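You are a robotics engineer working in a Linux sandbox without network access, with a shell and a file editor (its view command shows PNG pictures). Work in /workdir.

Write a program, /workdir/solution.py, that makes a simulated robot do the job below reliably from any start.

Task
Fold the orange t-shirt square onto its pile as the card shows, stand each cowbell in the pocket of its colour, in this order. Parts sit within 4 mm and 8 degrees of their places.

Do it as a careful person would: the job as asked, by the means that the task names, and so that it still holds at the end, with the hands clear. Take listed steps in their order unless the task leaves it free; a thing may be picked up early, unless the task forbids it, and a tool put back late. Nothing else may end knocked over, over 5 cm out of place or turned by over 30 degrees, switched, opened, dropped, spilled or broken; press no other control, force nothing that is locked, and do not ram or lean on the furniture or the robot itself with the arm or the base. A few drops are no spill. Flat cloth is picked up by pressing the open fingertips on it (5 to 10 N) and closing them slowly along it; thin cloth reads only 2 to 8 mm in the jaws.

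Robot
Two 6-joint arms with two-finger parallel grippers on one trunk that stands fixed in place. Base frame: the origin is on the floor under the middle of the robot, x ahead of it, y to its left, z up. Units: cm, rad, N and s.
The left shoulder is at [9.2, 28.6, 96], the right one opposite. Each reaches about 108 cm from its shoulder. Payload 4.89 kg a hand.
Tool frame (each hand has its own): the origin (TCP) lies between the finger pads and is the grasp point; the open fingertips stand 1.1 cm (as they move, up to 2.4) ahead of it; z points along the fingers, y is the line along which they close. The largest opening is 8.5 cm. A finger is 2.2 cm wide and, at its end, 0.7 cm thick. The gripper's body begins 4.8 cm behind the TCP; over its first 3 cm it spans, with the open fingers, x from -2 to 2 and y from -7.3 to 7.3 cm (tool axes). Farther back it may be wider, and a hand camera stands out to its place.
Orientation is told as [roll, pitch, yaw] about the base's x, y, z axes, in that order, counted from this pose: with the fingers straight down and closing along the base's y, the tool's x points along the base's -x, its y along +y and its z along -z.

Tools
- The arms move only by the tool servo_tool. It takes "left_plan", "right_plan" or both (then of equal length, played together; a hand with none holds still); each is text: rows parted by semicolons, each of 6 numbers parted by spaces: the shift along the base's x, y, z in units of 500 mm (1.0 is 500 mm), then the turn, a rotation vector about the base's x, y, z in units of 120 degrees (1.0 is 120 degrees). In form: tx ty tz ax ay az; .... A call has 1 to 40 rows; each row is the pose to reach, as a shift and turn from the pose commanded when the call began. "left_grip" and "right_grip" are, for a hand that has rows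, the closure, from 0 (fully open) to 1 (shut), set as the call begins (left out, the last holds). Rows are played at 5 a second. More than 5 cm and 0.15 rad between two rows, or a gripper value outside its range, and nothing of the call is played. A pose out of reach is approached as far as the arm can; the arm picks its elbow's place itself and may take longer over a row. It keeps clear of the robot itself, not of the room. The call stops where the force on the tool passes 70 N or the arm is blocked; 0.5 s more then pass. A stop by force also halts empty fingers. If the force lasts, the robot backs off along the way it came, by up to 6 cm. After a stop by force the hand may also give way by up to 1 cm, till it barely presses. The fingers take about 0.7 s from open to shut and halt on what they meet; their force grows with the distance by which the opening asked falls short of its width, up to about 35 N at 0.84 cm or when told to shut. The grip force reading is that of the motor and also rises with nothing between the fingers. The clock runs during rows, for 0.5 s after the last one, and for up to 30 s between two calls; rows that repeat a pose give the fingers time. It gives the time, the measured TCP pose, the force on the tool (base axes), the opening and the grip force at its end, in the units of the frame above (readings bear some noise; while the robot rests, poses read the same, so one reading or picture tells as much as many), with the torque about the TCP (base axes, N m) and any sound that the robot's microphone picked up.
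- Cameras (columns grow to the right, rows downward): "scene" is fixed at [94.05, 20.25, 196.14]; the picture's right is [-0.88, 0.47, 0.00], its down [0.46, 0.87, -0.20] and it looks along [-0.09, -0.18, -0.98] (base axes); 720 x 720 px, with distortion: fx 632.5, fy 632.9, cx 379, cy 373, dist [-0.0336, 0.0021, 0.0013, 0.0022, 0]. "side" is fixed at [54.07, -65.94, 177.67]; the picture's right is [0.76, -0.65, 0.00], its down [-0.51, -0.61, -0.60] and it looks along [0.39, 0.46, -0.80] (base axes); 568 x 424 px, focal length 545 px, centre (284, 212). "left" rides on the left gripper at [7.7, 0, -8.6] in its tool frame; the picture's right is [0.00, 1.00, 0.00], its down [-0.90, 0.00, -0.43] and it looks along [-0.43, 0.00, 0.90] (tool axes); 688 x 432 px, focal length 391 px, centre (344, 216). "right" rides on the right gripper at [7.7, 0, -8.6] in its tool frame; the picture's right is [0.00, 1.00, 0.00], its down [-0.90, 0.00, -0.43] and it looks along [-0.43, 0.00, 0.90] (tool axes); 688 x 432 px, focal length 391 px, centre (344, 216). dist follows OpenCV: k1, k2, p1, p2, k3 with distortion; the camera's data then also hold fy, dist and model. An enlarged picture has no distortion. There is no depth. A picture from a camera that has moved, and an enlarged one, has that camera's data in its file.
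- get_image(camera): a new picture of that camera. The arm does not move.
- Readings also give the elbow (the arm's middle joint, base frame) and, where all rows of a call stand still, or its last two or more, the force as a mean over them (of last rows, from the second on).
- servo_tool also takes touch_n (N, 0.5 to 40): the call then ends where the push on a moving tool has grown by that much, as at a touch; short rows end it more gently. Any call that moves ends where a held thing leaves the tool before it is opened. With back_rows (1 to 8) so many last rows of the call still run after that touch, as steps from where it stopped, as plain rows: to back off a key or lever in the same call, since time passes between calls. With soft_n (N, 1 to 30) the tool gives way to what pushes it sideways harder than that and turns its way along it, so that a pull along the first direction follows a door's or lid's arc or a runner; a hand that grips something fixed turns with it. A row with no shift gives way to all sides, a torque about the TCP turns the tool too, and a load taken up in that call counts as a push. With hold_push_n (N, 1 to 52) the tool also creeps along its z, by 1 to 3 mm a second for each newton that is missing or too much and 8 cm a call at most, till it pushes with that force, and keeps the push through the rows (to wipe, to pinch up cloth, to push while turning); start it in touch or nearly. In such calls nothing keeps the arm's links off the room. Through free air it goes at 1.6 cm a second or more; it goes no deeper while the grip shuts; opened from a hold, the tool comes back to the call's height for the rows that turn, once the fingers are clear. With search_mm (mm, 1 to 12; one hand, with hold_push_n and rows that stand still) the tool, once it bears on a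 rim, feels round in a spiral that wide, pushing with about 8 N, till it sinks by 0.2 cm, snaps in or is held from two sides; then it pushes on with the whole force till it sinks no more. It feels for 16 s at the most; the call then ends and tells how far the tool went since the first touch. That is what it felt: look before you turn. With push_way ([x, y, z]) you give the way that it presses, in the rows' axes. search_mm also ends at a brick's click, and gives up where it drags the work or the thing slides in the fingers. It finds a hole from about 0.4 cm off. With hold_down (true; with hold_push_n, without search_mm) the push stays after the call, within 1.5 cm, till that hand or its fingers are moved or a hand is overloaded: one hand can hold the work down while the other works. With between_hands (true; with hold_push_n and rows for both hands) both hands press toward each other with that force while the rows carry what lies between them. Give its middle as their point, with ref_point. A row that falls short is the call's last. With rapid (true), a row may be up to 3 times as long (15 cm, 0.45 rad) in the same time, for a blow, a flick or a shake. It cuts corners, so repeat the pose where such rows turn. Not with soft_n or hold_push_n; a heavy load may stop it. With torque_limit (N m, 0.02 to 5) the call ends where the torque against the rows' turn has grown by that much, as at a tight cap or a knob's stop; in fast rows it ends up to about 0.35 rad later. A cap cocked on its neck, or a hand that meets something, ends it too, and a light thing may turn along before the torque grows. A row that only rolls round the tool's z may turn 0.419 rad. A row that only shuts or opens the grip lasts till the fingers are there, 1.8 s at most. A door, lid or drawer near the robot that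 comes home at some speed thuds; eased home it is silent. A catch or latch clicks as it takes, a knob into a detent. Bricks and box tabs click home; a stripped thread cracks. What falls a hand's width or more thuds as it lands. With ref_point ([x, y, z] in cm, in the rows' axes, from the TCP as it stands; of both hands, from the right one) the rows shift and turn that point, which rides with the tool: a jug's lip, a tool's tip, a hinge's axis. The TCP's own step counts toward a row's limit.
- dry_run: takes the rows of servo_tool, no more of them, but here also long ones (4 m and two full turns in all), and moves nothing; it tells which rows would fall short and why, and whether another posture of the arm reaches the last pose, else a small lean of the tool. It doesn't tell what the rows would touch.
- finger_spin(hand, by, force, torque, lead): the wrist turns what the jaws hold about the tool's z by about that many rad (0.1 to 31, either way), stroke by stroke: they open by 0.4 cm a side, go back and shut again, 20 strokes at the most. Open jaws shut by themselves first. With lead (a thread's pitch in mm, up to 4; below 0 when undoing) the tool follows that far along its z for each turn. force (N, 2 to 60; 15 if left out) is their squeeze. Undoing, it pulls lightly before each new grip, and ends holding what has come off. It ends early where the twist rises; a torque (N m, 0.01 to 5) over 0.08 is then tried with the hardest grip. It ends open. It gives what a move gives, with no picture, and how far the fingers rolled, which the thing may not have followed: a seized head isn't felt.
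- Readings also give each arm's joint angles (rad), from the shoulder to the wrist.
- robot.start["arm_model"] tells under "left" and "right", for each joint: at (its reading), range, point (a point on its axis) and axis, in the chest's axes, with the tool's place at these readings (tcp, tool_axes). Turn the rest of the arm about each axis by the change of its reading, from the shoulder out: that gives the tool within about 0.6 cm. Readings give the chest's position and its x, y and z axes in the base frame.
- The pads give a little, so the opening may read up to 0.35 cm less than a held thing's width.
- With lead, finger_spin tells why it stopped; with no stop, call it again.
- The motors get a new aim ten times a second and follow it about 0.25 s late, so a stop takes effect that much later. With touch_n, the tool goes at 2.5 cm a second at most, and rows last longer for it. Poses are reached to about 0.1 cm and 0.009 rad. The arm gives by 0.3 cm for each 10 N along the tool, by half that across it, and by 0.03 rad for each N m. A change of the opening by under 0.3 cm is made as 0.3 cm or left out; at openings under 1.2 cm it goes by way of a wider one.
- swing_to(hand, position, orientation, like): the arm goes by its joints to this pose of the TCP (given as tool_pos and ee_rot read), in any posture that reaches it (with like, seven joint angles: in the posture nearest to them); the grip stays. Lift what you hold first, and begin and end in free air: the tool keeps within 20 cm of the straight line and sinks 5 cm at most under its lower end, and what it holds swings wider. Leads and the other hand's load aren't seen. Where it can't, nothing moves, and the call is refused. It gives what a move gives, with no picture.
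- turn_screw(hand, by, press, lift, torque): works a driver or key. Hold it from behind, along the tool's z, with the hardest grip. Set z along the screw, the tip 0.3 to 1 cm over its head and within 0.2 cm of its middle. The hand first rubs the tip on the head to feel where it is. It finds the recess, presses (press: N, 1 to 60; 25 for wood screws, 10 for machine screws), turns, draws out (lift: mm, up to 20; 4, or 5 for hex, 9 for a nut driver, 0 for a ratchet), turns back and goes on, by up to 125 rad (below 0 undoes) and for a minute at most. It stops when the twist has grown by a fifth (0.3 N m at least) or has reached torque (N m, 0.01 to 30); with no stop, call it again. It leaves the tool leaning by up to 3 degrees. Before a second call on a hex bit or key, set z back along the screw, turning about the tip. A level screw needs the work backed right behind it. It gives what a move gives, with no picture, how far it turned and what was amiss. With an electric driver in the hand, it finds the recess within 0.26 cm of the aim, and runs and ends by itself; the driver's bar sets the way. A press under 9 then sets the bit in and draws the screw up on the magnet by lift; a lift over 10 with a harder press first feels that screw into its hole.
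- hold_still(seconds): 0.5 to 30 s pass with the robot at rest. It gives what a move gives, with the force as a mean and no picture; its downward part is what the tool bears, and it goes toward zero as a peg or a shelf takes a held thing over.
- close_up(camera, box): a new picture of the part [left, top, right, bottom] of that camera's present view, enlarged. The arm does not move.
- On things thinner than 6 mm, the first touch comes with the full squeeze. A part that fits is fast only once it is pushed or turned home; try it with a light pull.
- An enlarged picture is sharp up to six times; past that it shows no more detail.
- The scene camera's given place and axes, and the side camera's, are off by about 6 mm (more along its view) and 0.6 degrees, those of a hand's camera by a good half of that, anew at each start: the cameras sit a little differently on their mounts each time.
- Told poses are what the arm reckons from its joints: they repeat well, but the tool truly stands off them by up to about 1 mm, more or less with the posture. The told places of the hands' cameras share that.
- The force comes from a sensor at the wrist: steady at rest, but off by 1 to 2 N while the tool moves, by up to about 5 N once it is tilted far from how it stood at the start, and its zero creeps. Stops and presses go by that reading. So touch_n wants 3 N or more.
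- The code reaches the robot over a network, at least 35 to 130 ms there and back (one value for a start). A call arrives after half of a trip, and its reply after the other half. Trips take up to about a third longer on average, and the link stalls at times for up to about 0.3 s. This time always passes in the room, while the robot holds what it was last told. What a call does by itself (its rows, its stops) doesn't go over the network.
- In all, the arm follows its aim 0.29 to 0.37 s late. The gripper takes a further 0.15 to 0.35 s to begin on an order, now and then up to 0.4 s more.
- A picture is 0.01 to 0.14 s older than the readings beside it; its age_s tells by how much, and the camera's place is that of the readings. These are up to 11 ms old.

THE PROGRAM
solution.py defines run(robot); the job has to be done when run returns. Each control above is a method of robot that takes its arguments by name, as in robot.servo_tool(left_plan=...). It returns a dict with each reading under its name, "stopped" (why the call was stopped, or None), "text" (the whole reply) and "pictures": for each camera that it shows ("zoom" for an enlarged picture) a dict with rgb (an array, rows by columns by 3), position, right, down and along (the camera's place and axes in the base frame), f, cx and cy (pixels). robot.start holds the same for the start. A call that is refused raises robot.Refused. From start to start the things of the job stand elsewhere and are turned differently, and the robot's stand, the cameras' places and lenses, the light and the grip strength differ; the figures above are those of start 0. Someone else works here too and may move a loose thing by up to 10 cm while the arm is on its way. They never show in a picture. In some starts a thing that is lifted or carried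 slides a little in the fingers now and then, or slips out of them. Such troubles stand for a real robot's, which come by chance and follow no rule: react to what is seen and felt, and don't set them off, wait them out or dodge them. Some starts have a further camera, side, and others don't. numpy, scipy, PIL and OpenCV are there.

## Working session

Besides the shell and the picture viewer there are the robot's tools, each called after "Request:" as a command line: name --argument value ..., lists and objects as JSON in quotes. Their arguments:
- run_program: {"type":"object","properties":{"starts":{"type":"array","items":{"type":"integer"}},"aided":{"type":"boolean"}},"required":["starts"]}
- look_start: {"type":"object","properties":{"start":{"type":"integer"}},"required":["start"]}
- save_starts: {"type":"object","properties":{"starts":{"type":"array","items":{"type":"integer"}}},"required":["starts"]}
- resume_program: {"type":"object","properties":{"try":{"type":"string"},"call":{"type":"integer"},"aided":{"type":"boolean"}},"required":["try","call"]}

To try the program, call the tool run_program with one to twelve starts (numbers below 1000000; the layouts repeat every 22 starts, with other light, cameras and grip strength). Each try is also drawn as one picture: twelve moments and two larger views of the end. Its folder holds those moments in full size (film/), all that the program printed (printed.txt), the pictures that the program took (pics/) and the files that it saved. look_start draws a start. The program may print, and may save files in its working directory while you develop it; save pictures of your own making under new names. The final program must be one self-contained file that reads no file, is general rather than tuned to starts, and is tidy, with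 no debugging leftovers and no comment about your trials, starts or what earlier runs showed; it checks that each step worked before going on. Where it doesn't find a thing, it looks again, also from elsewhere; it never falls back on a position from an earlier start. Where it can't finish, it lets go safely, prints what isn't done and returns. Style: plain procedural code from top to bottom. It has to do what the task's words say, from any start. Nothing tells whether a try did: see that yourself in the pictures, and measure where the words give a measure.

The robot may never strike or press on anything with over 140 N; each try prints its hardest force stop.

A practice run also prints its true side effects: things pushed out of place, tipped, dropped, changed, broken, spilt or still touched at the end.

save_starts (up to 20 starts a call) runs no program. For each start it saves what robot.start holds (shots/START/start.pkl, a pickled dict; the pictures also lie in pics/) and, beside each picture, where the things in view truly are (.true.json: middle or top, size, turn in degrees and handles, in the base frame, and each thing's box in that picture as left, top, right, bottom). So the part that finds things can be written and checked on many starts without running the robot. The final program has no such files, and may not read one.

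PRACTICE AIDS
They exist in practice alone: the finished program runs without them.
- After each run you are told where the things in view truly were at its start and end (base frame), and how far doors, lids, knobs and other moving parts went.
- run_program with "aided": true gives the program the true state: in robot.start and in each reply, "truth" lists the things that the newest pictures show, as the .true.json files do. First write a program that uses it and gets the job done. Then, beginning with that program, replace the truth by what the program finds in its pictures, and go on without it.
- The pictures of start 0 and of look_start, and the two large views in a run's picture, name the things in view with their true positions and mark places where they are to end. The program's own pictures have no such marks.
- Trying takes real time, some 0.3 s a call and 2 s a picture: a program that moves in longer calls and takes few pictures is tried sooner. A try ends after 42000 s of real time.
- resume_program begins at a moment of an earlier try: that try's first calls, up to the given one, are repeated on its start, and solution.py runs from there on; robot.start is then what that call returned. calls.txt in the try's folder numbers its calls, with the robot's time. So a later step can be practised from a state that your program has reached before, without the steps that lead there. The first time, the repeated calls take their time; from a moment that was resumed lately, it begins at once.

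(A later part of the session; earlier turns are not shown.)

```bash
cd /workdir; cat src/d_things.py
```

```text
# ---------------------------------------------------------------- room for the hand

def slab(middle, yaw, half, height):
    """Points all over a level rectangle."""
    local = np.stack(np.meshgrid(*[np.linspace(-size, size, int(2 * size) + 2) for size in half]), -1).reshape(-1, 2)
    return np.column_stack([local @ about_z(yaw)[:2, :2].T + middle, np.full(len(local), height)])


def obstacles(without):
    """Points on all things on the table but one."""
    bell = np.vstack([BELL_BODY[::2], (BELL_BODY[:24:2] + BELL_BODY[24:48:2]) / 2, BELL_LOOP])
    parts = [bell @ pose[1].T + pose[0] for colour, pose in state["bells"].items() if colour != without]
    parts.append(slab(*state["pile"], PILE_HEIGHT + 2.5))
    if without != "board":
        parts += [slab(*state["board"], BOARD_HALF, height) for height in (1.2, POCKET_RIM)]
    if "heap" in state:
        middle = state["heap"].mean(0)
        parts += [np.insert(middle + (state["heap"][::2] - middle) * size, 2, height, 1)
                  for size, height in ((1.3, 0.8), (1.0, 3.0), (0.8, 6.0))]
    return np.vstack(parts)


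def hand_boxes(width):
    """Middles and half sizes of boxes round the pads, the links, the body, the wrist and the camera."""
    ahead = tips_ahead(width)
    return (np.array([(0, 0, ahead - 1.9), (0, 0, ahead - 5.5), (0, 0, -6.4), (0, 0, -18), (7.0, 0, -9.5)]),
            np.array([(1.1, width / 2 + 0.75, 1.9), (1.4, width / 2 + 2.5, 1.7), (2.0, 5.6 + width / 5, 1.6),
                      (4.2, 4.4, 10), (2.8, 3.0, 2.2)]))


def over_table(pose, width):
    middles, halves = hand_boxes(width)
    return (pose[0][2] + middles @ pose[1][2] - halves @ np.abs(pose[1][2])).min()


def has_room(hand, pose, width, points, spare=1.0):
    """Whether the hand reaches a pose and touches neither the table nor any of the points there."""
    if lean_of(pose[1]) > 58 or over_table(pose, width) < 0.15 or not reaches(hand, pose, spare):
        return False
    middles, halves = hand_boxes(width)
    local = (points[np.linalg.norm(points - pose[0], axis=1) < 22] - pose[0]) @ pose[1]
    return np.linalg.norm(np.maximum(np.abs(local[:, None] - middles) - halves, 0), axis=-1).min(initial=9) > 0.4


def awkwardness(hand, pose):
    """A cost for a pose: rolled far, near the end of the reach or over on the other arm's side."""
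    spare, roll, _ = posture(hand, pose)
    return max(0, abs(roll) - 60) / 20 + max(0, 6 - spare) / 2 + 3 * (hand != nearer_hand(pose[0][:2]))


# ---------------------------------------------------------------- carrying bells

def bell_grasps(pose):
    """Ways to hold a bell, the best first, as hand, pose and the bell's width between the fingers."""
    if stands(pose):
        yaw = bearing(pose[1][:, 0])
        kinds = [(yaw + turn, lean, along, (2.5, 3.6)[turn % 180 > 0], 4 * (turn % 180 > 0) + abs(lean) / 6 + 3 * (along > 3))
                 for turn in (0, 90, 180, 270) for lean in (0, 14, -14, 26, -26, 36) for along in (2.7, 3.6)]
    else:
        mouth = bearing(-pose[1][:, 2])
        kinds = [(mouth + turn, lean, 2.4, (3.6, 2.5)[rest_of(pose) - 1], cost) for turn, lean, cost in (
            (0, 38, 0), (180, -52, 0), (0, 0, 5), (180, 0, 5), (0, 20, 8), (180, 25, 8), (180, 37, 10))]
    found = []
    for yaw, lean, along, width, cost in kinds:
        turn, point = grip_turn(yaw, lean), pose[0] + along * pose[1][:, 2]
        grasp = tips_at(point, point[2], turn, width - 0.4)
        lowest = POCKET_RIM + 0.5 if floor_of(pose) > 1 else 0.3
        grasp = backed(grasp, -1.0 + max(0.0, lowest - over_table(backed(grasp, -1.0), 2.5)) / -turn[2, 2])
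        found += [(cost + awkwardness(hand, grasp), hand, grasp, width) for hand in HANDS if reaches(hand, grasp)]
    return [way[1:] for way in sorted(found, key=lambda way: way[0])]


def plan_carry(colour, goals):
    """The hand, its grasp, the bell's width and the first of the goals that it can be taken to, or None."""
    pose, points = state["bells"][colour], obstacles(colour)
    for hand, grasp, width in bell_grasps(pose):
        if has_room(hand, grasp, width + 1.6, points) and reaches(hand, backed(grasp, 8)):
            for goal in goals:
                there = carried(grasp, pose, goal)
                if has_room(hand, there, width + 1.1, points) and reaches(hand, shifted(there, UP * 8)):
                    return hand, grasp, width, goal
    return None


def pick_bell(colour, goals):
    """Looks at a bell from just above and takes it. Returns the plan for it, or None if it isn't in the hand."""
    hand, grasp, width, _ = plan_carry(colour, goals)
    travel({hand: backed(grasp, 8)}, {hand: OPEN})
    shot, old = take(hand), state["bells"][colour]
    score, pose = fit_bell(shot, bell_place(old), 3.0, floor_of(old), rest_of(old))
    if score < 0.36:
        return None
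    state["bells"][colour] = pose
    plan = plan_carry(colour, goals) if rest_of(pose) == rest_of(old) else None
    if plan is None:
        return None
    hand, grasp, width, goal = plan
    if angle_between(grasp, state["aim"][hand]) > 17 or hand != shot["camera"]:
        travel({hand: backed(grasp, 8)})
    move(hand, [backed(grasp, 6)], widths={hand: width + 1.6}, hold=2)
    if move(hand, [grasp], step=0.5, hold=1, touch_n=6):
        set_fingers({hand: 0.0}, 4)
        if width - 1.4 < opening(hand) < width + 0.2:
            state["aim"][hand] = measured(hand)
            return hand, measured(hand), width, goal
    let_go_of_bell(hand, width)
    return None


def let_go_of_bell(hand, width):
    set_fingers({hand: width + 1.1}, 3)
    move(hand, [backed(state["aim"][hand], 5), raised(backed(state["aim"][hand], 5))], step=3)


def low_route(colour, start, end):
    """Places from start to end and the heights that clear the things beside them: of a few routes over the table, the lowest."""
    points = obstacles(colour)
    offsets = [np.zeros(2)] + [7 * heading(state["board"][1] + turn) for turn in range(0, 360, 90)]
    routes = []
    for out, back in itertools.product(offsets, offsets):
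        places = pieces(np.insert([start, start + out, end + back, end], 2, 0, 1), length=1.8)[:, 1, :2]
        gaps = np.linalg.norm(places[:, None] - points[:, :2], axis=-1)
        heights = np.pad(1.7 + np.max(points[:, 2] * (gaps < 11) - 5.2 * (gaps > 3.5), 1).clip(0), 1, "edge")
        heights = np.max([heights[:-2], heights[1:-1], heights[2:]], 0)
        routes.append((np.sum(heights ** 2 + 60 * ~on_table(places, 2.5)), places, heights))
    return min(routes, key=lambda route: route[0])[1:]


def carry_way(hand, colour, grasp, goal):
    """The hand's poses that lift a bell, turn it early and take it to just above its goal; it has never far to fall."""
    pose = state["bells"][colour]
    places, heights = low_route(colour, bell_place(pose), bell_place(goal))
    first, last = unrolled(hand, grasp), unrolled(hand, carried(grasp, pose, goal))
    shares = np.minimum(1, np.arange(len(places) + 1) / max(1, len(places) - 4))
    way = []
    for place, height, share in zip([bell_place(pose), *places], [heights[0], *heights], shares):
        holder = rolled(first + (last - first) * share)
        bell = carried(pose, grasp, holder)
        lowest = bell[0][2] + (np.vstack([BELL_BODY, BELL_LOOP]) @ bell[1][2]).min()
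        way.append(shifted(holder, np.append(place - bell_place(bell), height - lowest)))
    return way


def lower_bell(hand, pose):
    """Lowers the held bell till it touches. Returns how far above the pose that is, or None if nothing is there."""
    if move(hand, [shifted(pose, UP * 1.2)] * 2, step=0.5, touch_n=6):
        if move(hand, [shifted(pose, -UP * 0.7)], step=0.2, touch_n=4):
            return None
    return measured(hand)[0][2] - pose[0][2]


def held_bell(shot, hand, expected):
    """The pose of the bell in the hand, which may have slid or swung between the pads, or None if it isn't seen there."""
    position, turn = measured(hand)
    shifts = (grid(1.2, 0.05)[:, [0, 2, 1]] * (1, 1, 1.15) + (0, 0, 0.6)) @ turn.T
    best = (0.3, None)
    for swing in range(-30, 31, 2):
        swung = Rotation.from_rotvec(turn[:, 1] * np.radians(swing)).as_matrix()
        pose = carried(expected, (position, turn), (position, swung @ turn))
        scores = edge_match(shot, bell_outline(shot, pose), shifts) - 0.15 * np.abs(shifts @ turn[:, 0]) - 0.002 * abs(swing)
        if scores.max() > best[0]:
            best = scores.max(), shifted(pose, shifts[scores.argmax()])
    return best[1]


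def carry_bell(colour, goals, into_pocket=False):
    """Takes a bell to the first of the goals that it can get to. Tells whether it was set down there."""
    state["seated"].discard(colour)
    state["astray"].add(colour)
    plan = pick_bell(colour, goals)
    if plan is None:
        return False
    hand, grasp, width, goal = plan
    pose, grip = state["bells"][colour], opening(hand)
    way = carry_way(hand, colour, grasp, goal)
    done = move(hand, way, step=2.5, hold=1) and opening(hand) > grip - 0.3
    if done and into_pocket:
        done = seat_held_bell(hand, colour, carried(pose, grasp, measured(hand)), goal)
    elif done:
        done = lower_bell(hand, carried(grasp, pose, goal)) is not None
    if done:
        state["astray"].remove(colour)
    else:
        passed = np.argmin([np.linalg.norm(station[0] - state["aim"][hand][0]) for station in way])
        if opening(hand) > 0.2 and move(hand, [shifted(station, UP * 2) for station in [state["aim"][hand], *way[passed::-1]]], step=2.5):
            lower_bell(hand, grasp)
    let_go_of_bell(hand, width)
    return done


def seat_held_bell(hand, colour, expected, goal):
    """Measures the held bell and the board in one picture, then feels the bell into its pocket."""
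    shot, grip = take(hand), opening(hand)
    board, held = fit_board(shot, state["board"], 0.8), held_bell(shot, hand, expected)
    if board is None or held is None:
        return False
    note_board(shot, board)
    yaw = state["board"][1] + 180 * (goal[1][:2, 0] @ heading(state["board"][1]) < 0)
    goal = pocket_pose(colour)[0], about_z(yaw)
    state["aim"][hand] = measured(hand)
    there = carried(measured(hand), held, goal)
    for offset in sorted(grid(0.5, 0.25), key=np.linalg.norm)[:13]:
        gap = lower_bell(hand, shifted(there, goal[1] @ offset))
        if gap is None or gap > 1.0 or opening(hand) < grip - 0.3:
            return False
        if gap < 0.25:
            return True
        move(hand, [shifted(state["aim"][hand], UP * 0.7)])
    return False


def gap_to(areas, places):
    return np.min([to_rectangle(places, *area) for area in areas], axis=0)


def free_spots(colour, keep_off, near):
    """Places to set a bell down outside some areas: those near a place and with room round them first."""
    places = grid(34, 1.5)[:, :2] + (34, -34)
    points = obstacles(colour)
    room = np.min(np.linalg.norm(places[:, None] - points[points[:, 2] < 2, :2], axis=-1), 1)
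    reach = np.min([np.linalg.norm(places - state["shoulder"][hand][:2], axis=1) for hand in HANDS], 0)
    good = on_table(places, 3.0) & (room > 3.2) & (gap_to([(*state["board"], BOARD_HALF), *keep_off], places) > 3.2)
    cost = np.linalg.norm(places - near, axis=1) + 3 * np.maximum(0, 7 - room) + 2 * np.maximum(0, np.abs(reach - 70) - 16)
    return places[good][np.argsort(cost[good])][:40]


def set_aside(colour, keep_off, near=None):
    """Stands a bell on a free spot, or turns a lying one so that it can be stood up next. Tells whether there is a way to."""
    pose, points = state["bells"][colour], obstacles(colour)
    spots = free_spots(colour, keep_off, bell_place(pose) if near is None else near)
    yaw = bearing(pose[1][:, 2 * (rest_of(pose) == 2)])
    turns = (0, 30, -30, 60, -60, 90, -90, 120, -120, 150, -150, 180)
    goals = [bell_pose(spot, yaw + turn) for spot in spots for turn in turns]
    if not stands(pose) and not plan_carry(colour, goals):
        inward = bearing(state["shoulder"][nearer_hand(bell_place(pose))][:2] - bell_place(pose))
        goals = [bell_pose(spot, inward + turn, 0.0, rest_of(pose)) for spot in spots[::2] for turn in turns[:5]]
        goals = [goal for goal in goals if any(
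            grasp[1][:, 2] @ goal[1][:, 2] < -0.5 and reaches(hand, backed(grasp, 8), 3) and has_room(hand, grasp, OPEN, points)
            for hand, grasp, _ in bell_grasps(goal))]
    if not plan_carry(colour, goals):
        return False
    carry_bell(colour, goals)
    return True


def free_bell(colour, keep_off, near=None):
    """Sets a bell aside, or else a neighbour that hems it in, or else drags it into the open. Tells whether any of that can be done."""
    pose = state["bells"][colour]
    gaps = {other: np.linalg.norm(bell_place(there) - bell_place(pose)) for other, there in state["bells"].items() if other != colour}
    around = bell_place(pose), 0.0, np.full(2, 7.0)
    return (set_aside(colour, keep_off, near)
            or any(set_aside(other, [*keep_off, around]) for other in sorted(gaps, key=gaps.get) if gaps[other] < 8)
            or not stands(pose) and floor_of(pose) < 1 and drag_bell(colour))


def drag_bell(colour):
    """Presses shut fingertips on a lying bell and draws it away from what hems it in. Tells whether there is room for that."""
    pose, points = state["bells"][colour], obstacles(colour)
    place = bell_place(pose) - 0.7 * pose[1][:2, 2]
    spots = [spot for spot in free_spots(colour, [], place) if np.linalg.norm(spot - place) > 3.5]
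    presses = [(hand, within_reach(hand, tips_at(place, pose[0][2] + 2.2, grip_turn(yaw)))) for hand in HANDS for yaw in range(0, 360, 30)]
    presses = [(hand, press) for hand, press in presses if has_room(hand, press, 0.0, points, 0.5)]
    if not spots or not presses:
        return False
    spot = max(spots, key=lambda spot: min(3.0, to_segment(points[:, :2], place + 1.5 * unit(spot - place), spot).min()))
    hand, press = min(presses, key=lambda way: awkwardness(*way) + lean_of(way[1][1]) / 5)
    travel({hand: shifted(press, UP * 5)}, {hand: 0.0}, hold=3)
    if not move(hand, [press, shifted(press, -UP * 2)], step=0.5, touch_n=4):
        here = state["aim"][hand]
        move(hand, [here] * 3 + [shifted(here, np.append(spot - place, 0))], step=1, hold_push_n=4, push_way=[0, 0, -1])
    move(hand, [raised(state["aim"][hand])], step=2)
    return True


# ---------------------------------------------------------------- sliding the board

def board_way(start, end):
    return [(start[0] + (end[0] - start[0]) * share, start[1] + (end[1] - start[1]) * share) for share in np.linspace(0, 1, 9)]


def swept(start, end, offset):
    """The areas that the board, and a hand that holds it this far from its middle, pass over."""
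    way = board_way(start, end)
    return ([(*board, BOARD_HALF) for board in way]
            + [(middle + offset * heading(yaw + 90), yaw, np.array([6.6, 1.5])) for middle, yaw in way])


def plan_slide(goal):
    """The hand, the offset of its grasp and its poses for sliding the board to a goal: past the fewest bells."""
    bells = np.array([bell_place(pose) for pose in state["bells"].values()])
    plans = []
    for offset in (0, 2.7, -2.7, 5.4, -5.4, 8.1, -8.1, 10.8, -10.8):
        hits = np.sum(gap_to(swept(state["board"], goal, offset), bells) < 2.4)
        for hand, side, lean in ((hand, side, lean) for hand in HANDS for side in (90, -90) for lean in (0, 18, 32)):
            poses = [tips_at(middle + offset * heading(yaw + 90), 0.5 + 0.018 * lean, grip_turn(yaw + side, lean), 6.6)
                     for middle, yaw in board_way(state["board"], goal)]
            if all(reaches(hand, pose) and over_table(pose, OPEN - 0.5) > 0.15 for pose in poses[::4]):
                cost = 10 * hits + abs(offset) / 3 + lean / 6 + max(awkwardness(hand, pose) for pose in poses[::4])
                plans.append((cost, hand, offset, poses))
    return min(plans, key=lambda plan: plan[0])[1:] if plans else None


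def slide_board(goal):
    """Looks at the board from just above, takes it across its width and slides it along the table."""
    hand, _, poses = plan_slide(goal)
    travel({hand: backed(poses[0], 14)}, {hand: OPEN})
    shot = take(hand)
    board = fit_board(shot, state["board"], 1.0)
    if board is None:
        return
    note_board(shot, board)
    state.setdefault("board's home", state["board"])
    hand, _, poses = plan_slide(goal)
    travel({hand: backed(poses[0], 7)}, {hand: OPEN - 0.5})
    if move(hand, poses[:1], step=0.5, touch_n=6):
        set_fingers({hand: 6.0}, 3)
        if opening(hand) > 6.15:
            move(hand, poses, step=1.5, hold=1)
    set_fingers({hand: OPEN - 0.5}, 3)
    move(hand, [backed(state["aim"][hand], 7)])


def board_refuge(area):
    """The place outside an area to which the board is slid with the least ado."""
    middle, yaw = state["board"]
    shifts = grid(40, 1.0)[:, :2]
    shifts = shifts[on_table(middle + shifts, 4.0)]
    bells = np.array([bell_place(pose) for pose in state["bells"].values()])
    staying = bells[to_rectangle(bells, *area) > 3.0]
    reach = np.min([np.linalg.norm(middle + shifts - state["shoulder"][hand][:2], axis=1) for hand in HANDS], 0)
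    choices = []
    for turn in range(-90, 91, 10):
        rim = pieces(box(middle, yaw + turn, BOARD_HALF, 0), True, 2.0)[:, 0, :2] + shifts[:, None]
        overhang = np.maximum(rim[..., 1].max(1), -3 * rim[..., 0].min(1)).clip(0)
        hits = np.zeros((len(shifts), len(staying)), bool)
        for share in np.linspace(0, 1, 6):
            hits |= to_rectangle(staying - share * shifts[:, None], middle, yaw + share * turn, BOARD_HALF) < 2.4
        cost = np.linalg.norm(shifts, axis=1) + abs(turn) / 4 + 8 * hits.sum(1) + 1.5 * overhang + 2 * (reach - 88).clip(0)
        cost[(to_rectangle(rim, *area).min(1) < 0.7) | (overhang > 2.0)] = np.inf
        choices += [(cost[index], middle + shifts[index], yaw + turn) for index in np.argsort(cost)[:40:13] if np.isfinite(cost[index])]
    for _, *goal in sorted(choices, key=lambda choice: choice[0]):
        if plan_slide(goal) is not None:
            return goal
    raise Trouble("there is no room on the table to fold the shirt")


def arrange(goal_of_board, keep_off):
    """Slides the board to where the function goal_of_board says, and takes the bells out of its way and the areas."""
    for _ in range(16):
        goal, areas = goal_of_board(), []
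        if goal is not None:
            plan = plan_slide(goal)
            if plan is None:
                raise Trouble("the board is out of reach")
            areas = swept(state["board"], goal, plan[1])
        blocking = [colour for colour, pose in state["bells"].items()
                    if areas and gap_to(areas, bell_place(pose)) < 2.4 or keep_off and gap_to(keep_off, bell_place(pose)) < 2.6]
        if blocking:
            if not any(free_bell(colour, areas + keep_off) for colour in blocking):
                raise Trouble("a cowbell is in the way and cannot be moved")
        elif goal is not None:
            slide_board(goal)
        else:
            return
        survey()
    raise Trouble("the board and the cowbells don't get to their places")


def clear_area(area):
    def refuge():
        inside = to_rectangle(slab(*state["board"], BOARD_HALF, 0)[:, :2], *area).min() < -0.3
        return board_refuge(area) if inside else None

    arrange(refuge, [area])


def put_board_back():
    def home():
        middle, yaw = state.get("board's home", state["board"])
        astray = np.linalg.norm(middle - state["board"][0]) > 1.5 or abs(yaw - state["board"][1]) > 6
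        return (middle, yaw) if astray else None

    survey()
    arrange(home, [])


# ---------------------------------------------------------------- the bells into their pockets

def check_pockets():
    """Looks at the board from close by. Tells whether all bells stand in their pockets, and notes those that don't."""
    middle, yaw = state["board"]
    outward = bearing(middle - state["shoulder"][nearer_hand(middle)][:2])
    shot = look(middle, 34, 12, outward + wrap(yaw - outward, 180))
    board = fit_board(shot, state["board"], 1.0)
    if board is None:
        return False
    note_board(shot, board)
    for colour in COLOURS:
        goal = pocket_pose(colour)
        score, pose = fit_bell(shot, bell_place(goal), 1.0, POCKET_FLOOR)
        off, turned = np.linalg.norm(pose[0] - goal[0]), abs(wrap(bearing(pose[1][:, 0]) - board[1], 180))
        if score < 0.35 or not stands(pose) or off > 0.4 or turned > 9 or bell_colour(shot, pose) != colour:
            state["seated"].remove(colour)
            state["astray"].add(colour)
    return len(state["seated"]) == len(COLOURS)


def pocket_goals(colour):
    pocket = pocket_pose(colour)
    return [pocket, (pocket[0], about_z(180) @ pocket[1])]


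def seat_bells():
    """Stands fallen bells up first, then seats those that can be, then moves those that can't be seated from where they are."""
    for _ in range(30):
        waiting = [colour for colour in COLOURS if colour not in state["seated"] and colour in state["bells"]]
        waiting.sort(key=lambda colour: colour not in state["astray"])
        upright = [colour for colour in waiting if stands(state["bells"][colour])]
        if not any(free_bell(colour, [], state["board"][0]) for colour in waiting if colour not in upright):
            colour = next((colour for colour in upright if plan_carry(colour, pocket_goals(colour))), None)
            if colour is None:
                any(free_bell(colour, [], state["board"][0]) for colour in upright)
            elif carry_bell(colour, pocket_goals(colour), into_pocket=True):
                state["seated"].add(colour)
        if len(state["seated"]) == len(COLOURS) and check_pockets():
            return
        survey()
    raise Trouble("a cowbell cannot be found, taken or seated")
```

```bash
cd /workdir; cat src/e_shirt.py
```

```text
# ---------------------------------------------------------------- pinching cloth

def level_grips(hand, tips, turn):
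    """Ways to get the fingertips to a place, the cheapest first: leaned so that both stay about level, swung round if need be."""
    level, outward = bearing(np.cross(turn[:, 1], UP)), bearing(tips - state["shoulder"][hand])
    ways = []
    for swing, lean, tilt in itertools.product(range(-75, 76, 15), range(-72, 73, 6), (0, 6)):
        option = leaning(tilt, outward) @ about_z(swing) @ leaning(lean, level) @ turn
        if lean_of(option) < 50 and reaches(hand, tips_at(tips, tips[2], option), 1.3):
            ways.append((abs(swing) + abs(lean) / 2 + 3 * tilt + max(0, lean_of(option) - max(25, lean_of(turn))), option))
    return sorted(ways, key=lambda way: way[0])[:40]


def pinch_poses(grasps, widths):
    """The poses nearest to the wished-for grasps that the arms reach without meeting each other, or None."""
    choices = itertools.product(*(level_grips(hand, *grasp) for hand, grasp in grasps.items()))
    for choice in sorted(choices, key=lambda ways: sum(way[0] for way in ways)):
        poses = {hand: tips_at(tips, tips[2] + 0.011 * lean_of(turn), turn, widths[hand])
                 for (hand, (tips, _)), (_, turn) in zip(grasps.items(), choice)}
        if least_gap([poses, {hand: raised(pose, 11) for hand, pose in poses.items()}]) > 3.1:
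            return poses
    return None


def pinch(grasps, widths):
    """Presses open fingertips on the cloth and shuts them. A grasp is the point on the cloth and the hand's turn."""
    widths = dict(zip(grasps, widths))
    poses = pinch_poses(grasps, widths)
    if poses is None:
        raise Trouble("the shirt lies out of reach")
    travel({hand: shifted(pose, UP * 6) for hand, pose in poses.items()}, widths, hold=2)
    free = {hand: push_up(hand) for hand in poses}
    move_through([{hand: shifted(pose, UP * 1.5) for hand, pose in poses.items()}, poses], step=3, hold=2)
    for last in (False, False, False, True):
        lack = {hand: 7.0 - (push_up(hand) - free[hand]) for hand in poses}
        poses = {hand: shifted(pose, -UP * 0.03 * lack[hand]) for hand, pose in poses.items()}
        if last or max(lack.values()) < 5.5:
            break
        move_through([poses], hold=2)
    play({hand: [backed(pose, (tips_ahead(0) - tips_ahead(widths[hand])) * share) for share in (0.25, 0.5, 0.75, 1)]
          for hand, pose in poses.items()}, dict.fromkeys(poses, 0.0))
    if max(opening(hand) for hand in poses) > 0.9:
        set_fingers(dict.fromkeys(poses, 0.0))
    if holds_cloth(poses):
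        return True
    let_go(poses)
    return False


def holds_cloth(hands):
    return min(opening(hand) for hand in hands) >= 0.1


def let_go(hands, width=3.0):
    """Opens the fingers a little and draws them off the cloth."""
    play({hand: [shifted(state["aim"][hand], UP * 0.06 * row) for row in (1, 2, 3)] for hand in hands}, dict.fromkeys(hands, width))
    move_through([{hand: shifted(backed(state["aim"][hand], 4), UP * rise) for hand in hands} for rise in (2, 8)])


def draw_cloth(stations, step, hold=1):
    """Carries the held cloth through stations. If it is lost on the way, the hands take the rest back and let go."""
    start = {hand: state["aim"][hand] for hand in stations[0]}
    if move_through(stations, step=step, hold=hold) and holds_cloth(start):
        return True
    passed = np.argmin([sum(np.linalg.norm(station[hand][0] - state["aim"][hand][0]) for hand in start) for station in stations])
    move_through([*stations[:passed][::-1], {hand: shifted(pose, UP) for hand, pose in start.items()}], step=step)
    let_go(start)
    return False


def fold_over(ends, flips, step=3.0, flatness=0.5):
    """Carries the held cloth in an arch to these points and lets go. The hands tip over with it, as far as they have room."""
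    def arch(hand, flip):
        start, turn = tips_of(state["aim"][hand]), state["aim"][hand][1]
        way = ends[hand] - start
        while flip > 0 and lean_of(leaning(flip, bearing(-way)) @ turn) > 48:
            flip -= 3
        return [tips_at(start + way * share, start[2] + way[2] * share + 0.3 * (1 - share)
                        + 0.35 * np.linalg.norm(way) * abs(np.sin(np.pi * share)) ** flatness, leaning(flip * share, bearing(-way)) @ turn)
                for share in (0.04, 0.12, 0.25, 0.5, 0.75, 0.88, 0.96, 1.0)]

    options = [[dict(zip(ends, pair)) for pair in zip(*map(arch, ends, np.multiply(flips, shares)))]
               for shares in ((1, 1), (1, 0.5), (0.5, 1), (1, 0), (0, 1), (0, 0))]
    if not draw_cloth(max(options, key=lambda stations: min(4.0, least_gap(stations[3:]))), step):
        return False
    let_go(ends)
    return True


def press_and_slide(place, shift, height, force):
    """Presses one hand's open fingertips on cloth of about this height and slides it along the table."""
    for lean, hand in itertools.product(range(0, 52, 3), HANDS[::-1]):
        outward = bearing(place + shift / 2 - state["shoulder"][hand][:2])
        start, turn = place - 2 * heading(outward), grip_turn(outward, lean)
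        if all(reaches(hand, tips_at(end, height, turn, OPEN)) for end in (start, start + shift)):
            break
    else:
        raise Trouble("the cloth lies out of reach")
    travel({hand: tips_at(start, height + 3, turn, OPEN)}, {hand: OPEN})
    if not move(hand, [tips_at(start, 0, turn, OPEN)], step=0.5, touch_n=6):
        here = state["aim"][hand]
        slid = shifted(here, np.append(shift + 0.4 * unit(shift), 0))
        move(hand, [here] * 6 + [slid], step=1.8, hold=1, hold_push_n=force, push_way=[0, 0, -1])
    move(hand, [shifted(state["aim"][hand], UP * 8)], step=2)


# ---------------------------------------------------------------- the folding frame
# The shirt is folded in a frame of its own, given as origin and axes: x runs in from the table's edge, and y along
# that edge from the shirt's middle toward its hem. The frame is a mirrored one where the hem lies to the right.

def hands_in(frame):
    """The hand on the hem's side and the hand on the collar's side."""
    return HANDS if np.linalg.det(frame[1]) > 0 else HANDS[::-1]


def table_point(frame, x, y, height=0.0):
    return frame[0] + frame[1] @ (x, y, height)


def placed(frame, pair):
    """A pair of poses in a folding frame, that on the hem's side first, as the hands' poses in the table's frame."""
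    return {hand: (table_point(frame, *position), frame[1] @ turn * (1, np.linalg.det(frame[1]), 1))
            for hand, (position, turn) in zip(hands_in(frame), pair)}


def turned(yaw, forward=0.0, left=0.0):
    """Fingers closing across the bearing yaw, leaned to the left and then away from the table's edge."""
    return leaning(forward, 0) @ leaning(left, 90) @ grip_turn(yaw)


def look_at_shirt(frame, middle, half, height, distance=50):
    """The shirt's outline in a frame; it is sought from higher up and by the other hand if need be."""
    middle = table_point(frame, *middle)[:2]
    hand = nearer_hand(middle)
    for hand, more in ((hand, 0), (hand, 8), (HANDS[hand == "left"], 4)):
        outline = shirt_outline(look(middle, distance + more, 12, bearing(frame[1][:, 0]), hand), middle, half + 2 * more, height)
        if outline is not None:
            return (outline - frame[0][:2]) @ frame[1][:2, :2]
    raise Trouble("the shirt cannot be found")


def check_size(outline, least, most, stage):
    size = np.ptp(outline, axis=0)
    if np.any(size < least) or np.any(size > most):
        raise Trouble("the shirt has not come to lie " + stage)


def edge_line(outline, axis, sign, low, high):
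    """The straight line along one side of an outline, as its coordinate on an axis by the other coordinate."""
    marks = np.arange(low, high, 0.5)
    near = np.abs(outline[:, 1 - axis] - marks[:, None]) < 0.3
    kept = near.any(1)
    if kept.sum() < 6:
        raise Trouble("the shirt doesn't lie as it should")
    values = sign * np.where(near, sign * outline[:, axis], -np.inf).max(1)
    for _ in range(3):
        line = np.poly1d(np.polyfit(marks[kept], values[kept], 1))
        misses = np.abs(values - line(marks))
        kept = misses < max(0.3, np.percentile(misses[kept], 85))
    return line


def extreme(outline, toward):
    """The middle of the part of an outline that lies farthest toward a bearing."""
    ahead = outline @ heading(toward)
    return outline[ahead > ahead.max() - 0.4].mean(0)


# ---------------------------------------------------------------- folding

TUNE = {"depth": 3.3, "over": 3.5, "tip": 40, "slack": 1.7, "first tip": 10, "collar": -0.5, "flap": 0.8, "side": 0.4}


def spread_shirt(frame):
    """Lifts the heap by a sleeve and the other shoulder, and draws it over the table's edge so that it lies open."""
    def both(x, height, half, forward, inward=10):
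        return placed(frame, [tips_at((x, side * half), height, turned(-90 * side, forward, -inward * side)) for side in (1, -1)])

    for _ in range(5):
        middle = state["heap"].mean(0)
        heap = shirt_outline(look(middle, 38, 8, hand="right"), middle, 22, 0.8)
        if heap is None or np.linalg.norm(heap.mean(0) - middle) > 5:
            survey_cloth()
            continue
        sleeve, shoulder = heap_ends(heap)
        axis = bearing(shoulder - sleeve)
        grasps = {"left": ((*sleeve, 0.1) + about_z(axis) @ (2.2, -2.1, 0), grip_turn(axis - 3.5, 15)),
                  "right": ((*shoulder, 0.15) + about_z(axis) @ (-1.3, 1.0, 0), grip_turn(axis + 138.5, 15))}
        if pinch_poses(grasps, dict.fromkeys(HANDS, 5.0)) is None:
            shift = table_point(frame, 12, -4)[:2] - heap.mean(0)
            press_and_slide(heap.mean(0), shift, 5.0, 8)
            state["heap"] = heap + shift
        elif pinch(grasps, (5.0, 5.0)) and draw_cloth([
                {hand: shifted(state["aim"][hand], UP * 18) for hand in HANDS}, both(8, 34, 22, 0, 20), both(-6, 32, 22, 0), both(-5, 24, 22, 0),
                both(12, 16, 22, 0), both(29, 11, 22, 20), both(29, 8, 21, 25), both(22, 1, 20, 25)], 4.2, 0):
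            let_go(HANDS, 3.5)
            del state["heap"]
            return
    raise Trouble("the shirt cannot be picked up")


def lay_face_down(frame, front):
    """Lifts the shirt by one side, lays it face down along the table's edge and folds that side in, at x = front."""
    def held(pair):
        """A hand whose wrist would roll too far on the way holds the cloth the other way round."""
        return {hand: (position, turn @ about_z(180 * (abs(wrap(bearing(-frame[1][:, 1]) - bearing(frame[0] - state["shoulder"][hand]))) > 135)))
                for hand, (position, turn) in placed(frame, pair).items()}

    def both(beyond, height, forward):
        """Both hands at this height; at beyond = 0 the crease lies in its place."""
        return held([tips_at((front + beyond - flap, 1 + half * side), height, turned(-90, forward)) for flap, side in zip(flaps, (1, -1))])

    for attempt in range(3):
        outline = look_at_shirt(frame, (18, 0), 30, 0.4)
        check_size(outline, (22, 38), (46, 54), "spread out")
        collar = outline[outline[:, 0] > outline[:, 0].max() - 2.5, 1]
        out = np.clip((collar.max() + collar.min()) / 2, -2, 2) + 15
        hem = extreme(outline[outline[:, 0] < outline[:, 0].min() + 9], 135) + (1.4 + 0.3 * attempt, -0.7 - 0.3 * attempt)
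        shoulder = np.array([edge_line(outline, 0, 1, out - 3, out + 2)(out) - 1.8 - 0.4 * attempt, out])
        flaps, half = np.array([4.9, 3.5]) + TUNE["flap"], 19.5
        if not pinch(held([((*hem, 0.05), grip_turn(0, 33)), ((*shoulder, -0.05), grip_turn(0, 12))]), (3.5, 4.5)):
            continue
        stations = [{hand: shifted(state["aim"][hand], UP * 10) for hand in HANDS}]
        for share, height, spread in ((0.25, 23, 15), (0.6, 36, 16.5), (1.0, 44, 17)):
            middle = (hem + shoulder) / 2 * (1 - share) + np.array([18, 1]) * share
            apart, turn = spread * heading(180 - 90 * share), grip_turn(-90 * share)
            stations.append(held([tips_at(middle + apart, height, leaning(25 * (1 - share), 0) @ turn),
                                  tips_at(middle - apart, height, leaning(20 * (1 - share), 45) @ turn)]))
        if not draw_cloth(stations + [both(15.6, 44, 0), both(37.6, 43, 55)], 4.1, 2):
            continue
        half += np.clip((4.0 - tension()) / 8, -1.3, 0.4)
        stations = [both(*station) for station in ((37.6, 43, 55), (38.6, 34.5, 55), (21.6, 17, 45), (4, 4, 45), (0, 1.3, 45))]
        ends = [table_point(frame, front + flaps[0], half - 0.3, 1.3), table_point(frame, front + flaps[1], 1 - half, 1.3)]
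        if draw_cloth(stations, 4.1, 0) and fold_over(dict(zip(hands_in(frame), ends)), (85, 85), 2.0):
            return
    raise Trouble("the spread shirt cannot be picked up")


def fold_far_side(frame):
    """Folds the far side and its sleeve in, by the hem's corner and the sleeve's tip."""
    for attempt in range(3):
        outline = look_at_shirt(frame, (18, 0), 30, 0.4)
        check_size(outline, (25, 39), (40, 51), "face down with one side folded in")
        collar, hem = outline[:, 1].min(), outline[:, 1].max()
        near = edge_line(outline, 0, -1, collar + 9, hem - 3)
        side = edge_line(outline, 0, 1, hem - 14, hem - 4.5)(hem - 2.5)
        hem = edge_line(outline, 1, 1, side - 13, side - 1.5)
        inset = 0.75 + 0.4 * attempt
        corner, tip = np.array([side - inset, hem(side - 1) - 1.3]), extreme(outline, 0) - (inset, 0)
        grasps = placed(frame, [((*corner, 0.0), grip_turn(-90)), ((*tip, -0.05), grip_turn(90))])
        if not pinch(grasps, (3.5, 3.5)):
            continue
        ends = {}
        for hand, place in zip(grasps, (corner, tip)):
            closing = frame[1][:, :2].T @ state["aim"][hand][1][:, 1]
            held = place - 1.75 * closing * np.sign(closing[0]) - (0.5 * abs(closing[1]), 0)
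            x = 2 * (near(held[1]) + FOLDED[1] - 0.8) - held[0] - 0.6
            ends[hand] = table_point(frame, x, held[1] + (place is corner) * (hem(x) - hem(side - 1)) / 2, 1.4)
        if fold_over(ends, (45, 45)):
            return
    raise Trouble("the shirt's far side cannot be picked up")


def fold_in_half(frame):
    """Brings collar and hem together with the collar on top, which turns the print up."""
    def strain(pair):
        """How badly the way to the hem suits the arms when the hands take the collar's corners in this order."""
        stations = [placed(frame, [tips_at((x, y + shift), 0, turn) for (x, y, _), turn in pair]) for shift in (0, 20, 40)]
        return max(extra_lean(hand, station[hand]) for station in stations for hand in HANDS) + 8 * max(0, 4 - least_gap(stations))

    for attempt in range(4):
        outline = look_at_shirt(frame, (13, 0), 28, 0.6, 46)
        check_size(outline, (14, 39), (24, 51), "in a strip")
        collar, hem = outline[:, 1].min(), outline[:, 1].max()
        near, far = edge_line(outline, 0, -1, collar + 9, hem - 3), edge_line(outline, 0, 1, collar + 16, hem - 3)
        middle, width = (near + far) / 2, 4.2 + 0.3 * attempt
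        corners = [((x, outline[np.abs(outline[:, 0] - x) < 1.1, 1].min() - 0.7 + width / 2, 0.1), leaning(7, 90) @ grip_turn(0, lean))
                   for x, lean in ((far(collar + 3) - 1.9, 8), (near(collar + 3) + 2.6 + 0.3 * attempt, 38))]
        pair = min(corners, corners[::-1], key=strain)
        if not pinch(placed(frame, pair), (width, width)):
            continue
        ends = {}
        for hand, ((x, y, _), _) in zip(hands_in(frame), pair):
            end = hem - TUNE["collar"] - (y + width / 2 - collar)
            ends[hand] = table_point(frame, x + middle(end) - middle(y), end, 2.4)
        if fold_over(ends, (42, 42), flatness=0.8):
            return
    raise Trouble("the shirt's collar cannot be picked up")


# ---------------------------------------------------------------- onto the pile

def find_pile():
    for distance in (42, 54):
        middle = state["pile"][0]
        pile = pile_rectangle(look(middle, distance, 8, hand="right"), middle, PILE_HEIGHT)
        if pile is not None:
            state["pile"] = pile
            if np.linalg.norm(pile[0] - middle) < 5:
                return
    if pile is None:
        raise Trouble("the pile cannot be found")


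def fetch_pile(goal):
    for _ in range(3):
        if np.linalg.norm(goal - state["pile"][0]) < 1.5:
            return
        press_and_slide(state["pile"][0], goal - state["pile"][0], PILE_HEIGHT, 18)
        state["pile"] = goal, *state["pile"][1:]
        find_pile()
    if np.linalg.norm(goal - state["pile"][0]) > 4.0:
        raise Trouble("the pile does not slide to where it should")


def push_stroke(goal):
    """A hand and its poses for pushing the pile toward a goal, by the side that suits best, or None if none can be reached."""
    middle, yaw, half = state["pile"]
    way = goal - middle
    for side in sorted((0, 90, -90), key=lambda side: abs(wrap(bearing(way) - yaw - side)) + 30 * (side == 0))[:2]:
        inward, (depth, breadth) = yaw + side, half[::-1] if side else half
        slant = np.clip(wrap(bearing(way) - inward), -28, 28)
        shift = way @ heading(inward + slant) * heading(inward + slant)
        aside = np.clip(depth * np.tan(np.radians(slant)), 6 - breadth, breadth - 6)
        contact = middle - (depth + 1.5) * heading(inward) - aside * heading(inward + 90)
        places = [contact - 4 * heading(inward), contact, contact + shift, contact + shift - 3 * heading(inward)]
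        for swing, lean, hand in itertools.product((0, 5), (38, 45), HANDS[::-1]):
            turn = leaning(swing, bearing(contact - state["shoulder"][hand][:2])) @ grip_turn(inward, lean)
            poses = [tips_at(place, 1.0 + 0.08 * swing, turn, OPEN) for place in places]
            if way @ heading(inward) > 1.0 and all(reaches(hand, pose, 0.8) for pose in poses):
                return hand, poses
    return None


def push_pile_back(goal):
    """Pushes the pile by the side of its lowest shirt, so that the loose one on top rides along undisturbed."""
    for _ in range(4):
        stroke = push_stroke(goal)
        if stroke is None or np.linalg.norm(goal - state["pile"][0]) < 2.2:
            break
        hand, poses = stroke
        travel({hand: shifted(poses[0], UP * 3)}, {hand: OPEN})
        move(hand, poses, step=1.3)
        state["pile"] = state["pile"][0] + (poses[2][0] - poses[1][0])[:2], *state["pile"][1:]
        state["pile"] = rectangle_of(stack_outline(), state["pile"][1])[0], *state["pile"][1:]
    if np.linalg.norm(goal - state["pile"][0]) > 4.5:
        print("Not done: the pile is not back in its place.")


def holding(grips, lying, ahead, height, tip_over):
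    """Both hands with the folded shirt. The grips are places and turns in the frame of a shirt that lies so."""
    middle, yaw = lying[:2]
    return {hand: tips_at(middle + about_z(yaw)[:2, :2] @ (place + (ahead, 0)), height, leaning(tip_over, yaw) @ about_z(yaw) @ turn)
            for hand, (place, turn) in grips.items()}


def way_to_pile(grips, packet, pile):
    """The stations that take the folded shirt up by its fold and round, and those that lay it on the pile, open end first."""
    length = packet[2][0] - np.mean([place[0] for place, _ in grips.values()])
    clear, tip_over = PILE_HEIGHT + length + 2.5, TUNE["tip"]
    pile = pile[0] - TUNE["side"] * heading(pile[1] + 90), pile[1]
    lift = [holding(grips, packet, *station) for station in ((0, 3, 5), (2, 10, 0), (4, clear, 0))]
    for share in (0.25, 0.5, 0.75, 1.0):
        lying = packet[0] + (pile[0] - packet[0]) * share, packet[1] + wrap(pile[1] - packet[1]) * share
        lift.append(holding(grips, lying, 4 + (length + TUNE["over"] - 4) * share ** 2, clear, tip_over * share ** 2))
    lay = [holding(grips, pile, ahead, PILE_HEIGHT + height, tip_over) for ahead, height in (
        (length + TUNE["over"], length), (length + TUNE["over"] - 2, length - 3), (0.5 * length + 1, 0.5 * length - 0.5), (2.5, 3.2), (-TUNE["slack"], 1.9))]
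    return lift, lay


def choose_grips(places, packet, pile):
    """The strain on the arms, and the grips at these places on the fold, for the hands' leans that suit the way best."""
    def stations(grips):
        lift, lay = way_to_pile(grips, packet, pile)
        return [holding(grips, packet, -2, 0.3, 8), *lift[2::2], lay[-1]]

    def strain(hand, grip):
        poses = [station[hand] for station in stations({hand: grip})]
        rolls = np.array([posture(hand, pose)[1] for pose in poses])
        twisted = np.abs(rolls).max() > 160 or np.abs(np.diff(rolls)).max() > 120
        return 99 * twisted + sum(max(0, 1.5 - posture(hand, pose)[0]) for pose in poses) + lean_of(grip[1]) / 40

    options = []
    for hand, place in places.items():
        grips = [(place, leaning(lean, -90 * SIDE[hand]) @ grip_turn(yaw)) for lean in (-10, 0, 12, 24, 36) for yaw in (90, -90)]
        options.append([(strain(hand, grip), grip) for grip in grips])
    best = (np.inf,)
    for (left_strain, left), (right_strain, right) in sorted(itertools.product(*options), key=lambda pair: pair[0][0] + pair[1][0]):
        if left_strain + right_strain < best[0]:
            grips = {"left": left, "right": right}
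            best = min(best, (left_strain + right_strain + 4 * max(0, 4.2 - least_gap(stations(grips))), grips), key=lambda way: way[0])
    return best


def pile_berth(packet):
    """The place to which the pile is slid, clear of the folded shirt, for both hands to reach it."""
    home, yaw, half = state["pile"]
    room = packet[0] - 2 * heading(packet[1]), packet[1], packet[2] + (3.2, 2.0)
    nearest = np.array([-1.5 - box(np.zeros(2), yaw, half, 0)[:, 0].min(), home[1]])
    while to_rectangle(slab(nearest + (0, 0.5), yaw, half, 0)[:, :2], *room).min() > 0 and nearest[1] < packet[0][1]:
        nearest += (0, 0.5)
    places = {hand: np.array([3.3 - packet[2][0], (packet[2][1] - 2.2) * side]) for hand, side in SIDE.items()}
    berths = np.linspace(nearest, home, 9)
    strains = np.array([choose_grips(places, packet, (berth, yaw))[0] for berth in berths])
    return berths[strains < strains.min() + 0.4][-1]


def see_packet(middle, yaw):
    """Notes the folded shirt's rectangle, and returns its outline in that: x points to the collar."""
    outline = look_at_shirt((np.zeros(3), np.eye(3)), middle, 20, 1.0, 42)
    middle, yaw, _ = state["packet"] = rectangle_of(outline, yaw)
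    outline = (outline - middle) @ about_z(yaw)[:2, :2]
    check_size(outline, FOLDED - 4, FOLDED + 6, "folded in half")
    return outline


def lift_onto_pile():
    """Pinches the folded shirt at both ends of its fold, lifts it so that it hangs, and lays it on the pile."""
    for attempt in range(3):
        outline = see_packet(*state["packet"][:2])
        packet, depth = state["packet"], TUNE["depth"] + 0.5 * attempt
        fold = edge_line(outline, 0, -1, 3 - packet[2][1], packet[2][1] - 3)
        places = {}
        for hand, side in SIDE.items():
            across = edge_line(outline, 1, side, fold(0) + 2, fold(0) + 9)(fold(0) + 3) - 2.2 * side
            places[hand] = np.array([fold(across) + depth, across])
        grips, width = choose_grips(places, packet, state["pile"])[1], depth + 0.8
        if pinch({hand: (tips_of(pose), pose[1]) for hand, pose in holding(grips, packet, -width / 2, 0.15, TUNE["first tip"]).items()}, (width, width)):
            lift, lay = way_to_pile(grips, packet, state["pile"])
            if draw_cloth(lift, 2.6, 3) and draw_cloth(lay, 1.6):
                let_go(HANDS)
                del state["packet"]
                return
    raise Trouble("the folded shirt cannot be lifted onto its pile")


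def stack_outline():
    """The outline of the pile with the shirt on it."""
    middle = state["pile"][0]
    for distance in (42, 54):
        view = plan_view(look(middle, distance, 8, hand="right"), middle, 30, PILE_HEIGHT + 0.5, 5)
        parts = blobs(opened(cloth_mask(view), 7), 200 * 25)
        if parts:
            return outline_of(view, parts[0])
    raise Trouble("the pile cannot be found")


def overhang():
    """How far the shirt stands out beyond the pile's own edges: at the collar, the left, the fold and the right."""
    middle, yaw, half = state["pile"]
    local = (stack_outline() - middle) @ about_z(yaw)[:2, :2]
    return np.concatenate([local.max(0) - half, -local.min(0) - half])


def put_on_pile(frame):
    """Fetches the pile to where both hands reach it, lays the folded shirt on it and pushes it back."""
    see_packet(table_point(frame, 12, 10)[:2], bearing(frame[1][:, 1]))
    find_pile()
    home = state["pile"][0]
    fetch_pile(pile_berth(state["packet"]))
    lift_onto_pile()
    out = overhang().max()
    push_pile_back(home)
    if out > 2.5:
        print("Not done well: the shirt stands out over its pile by %.1f cm." % out)
```

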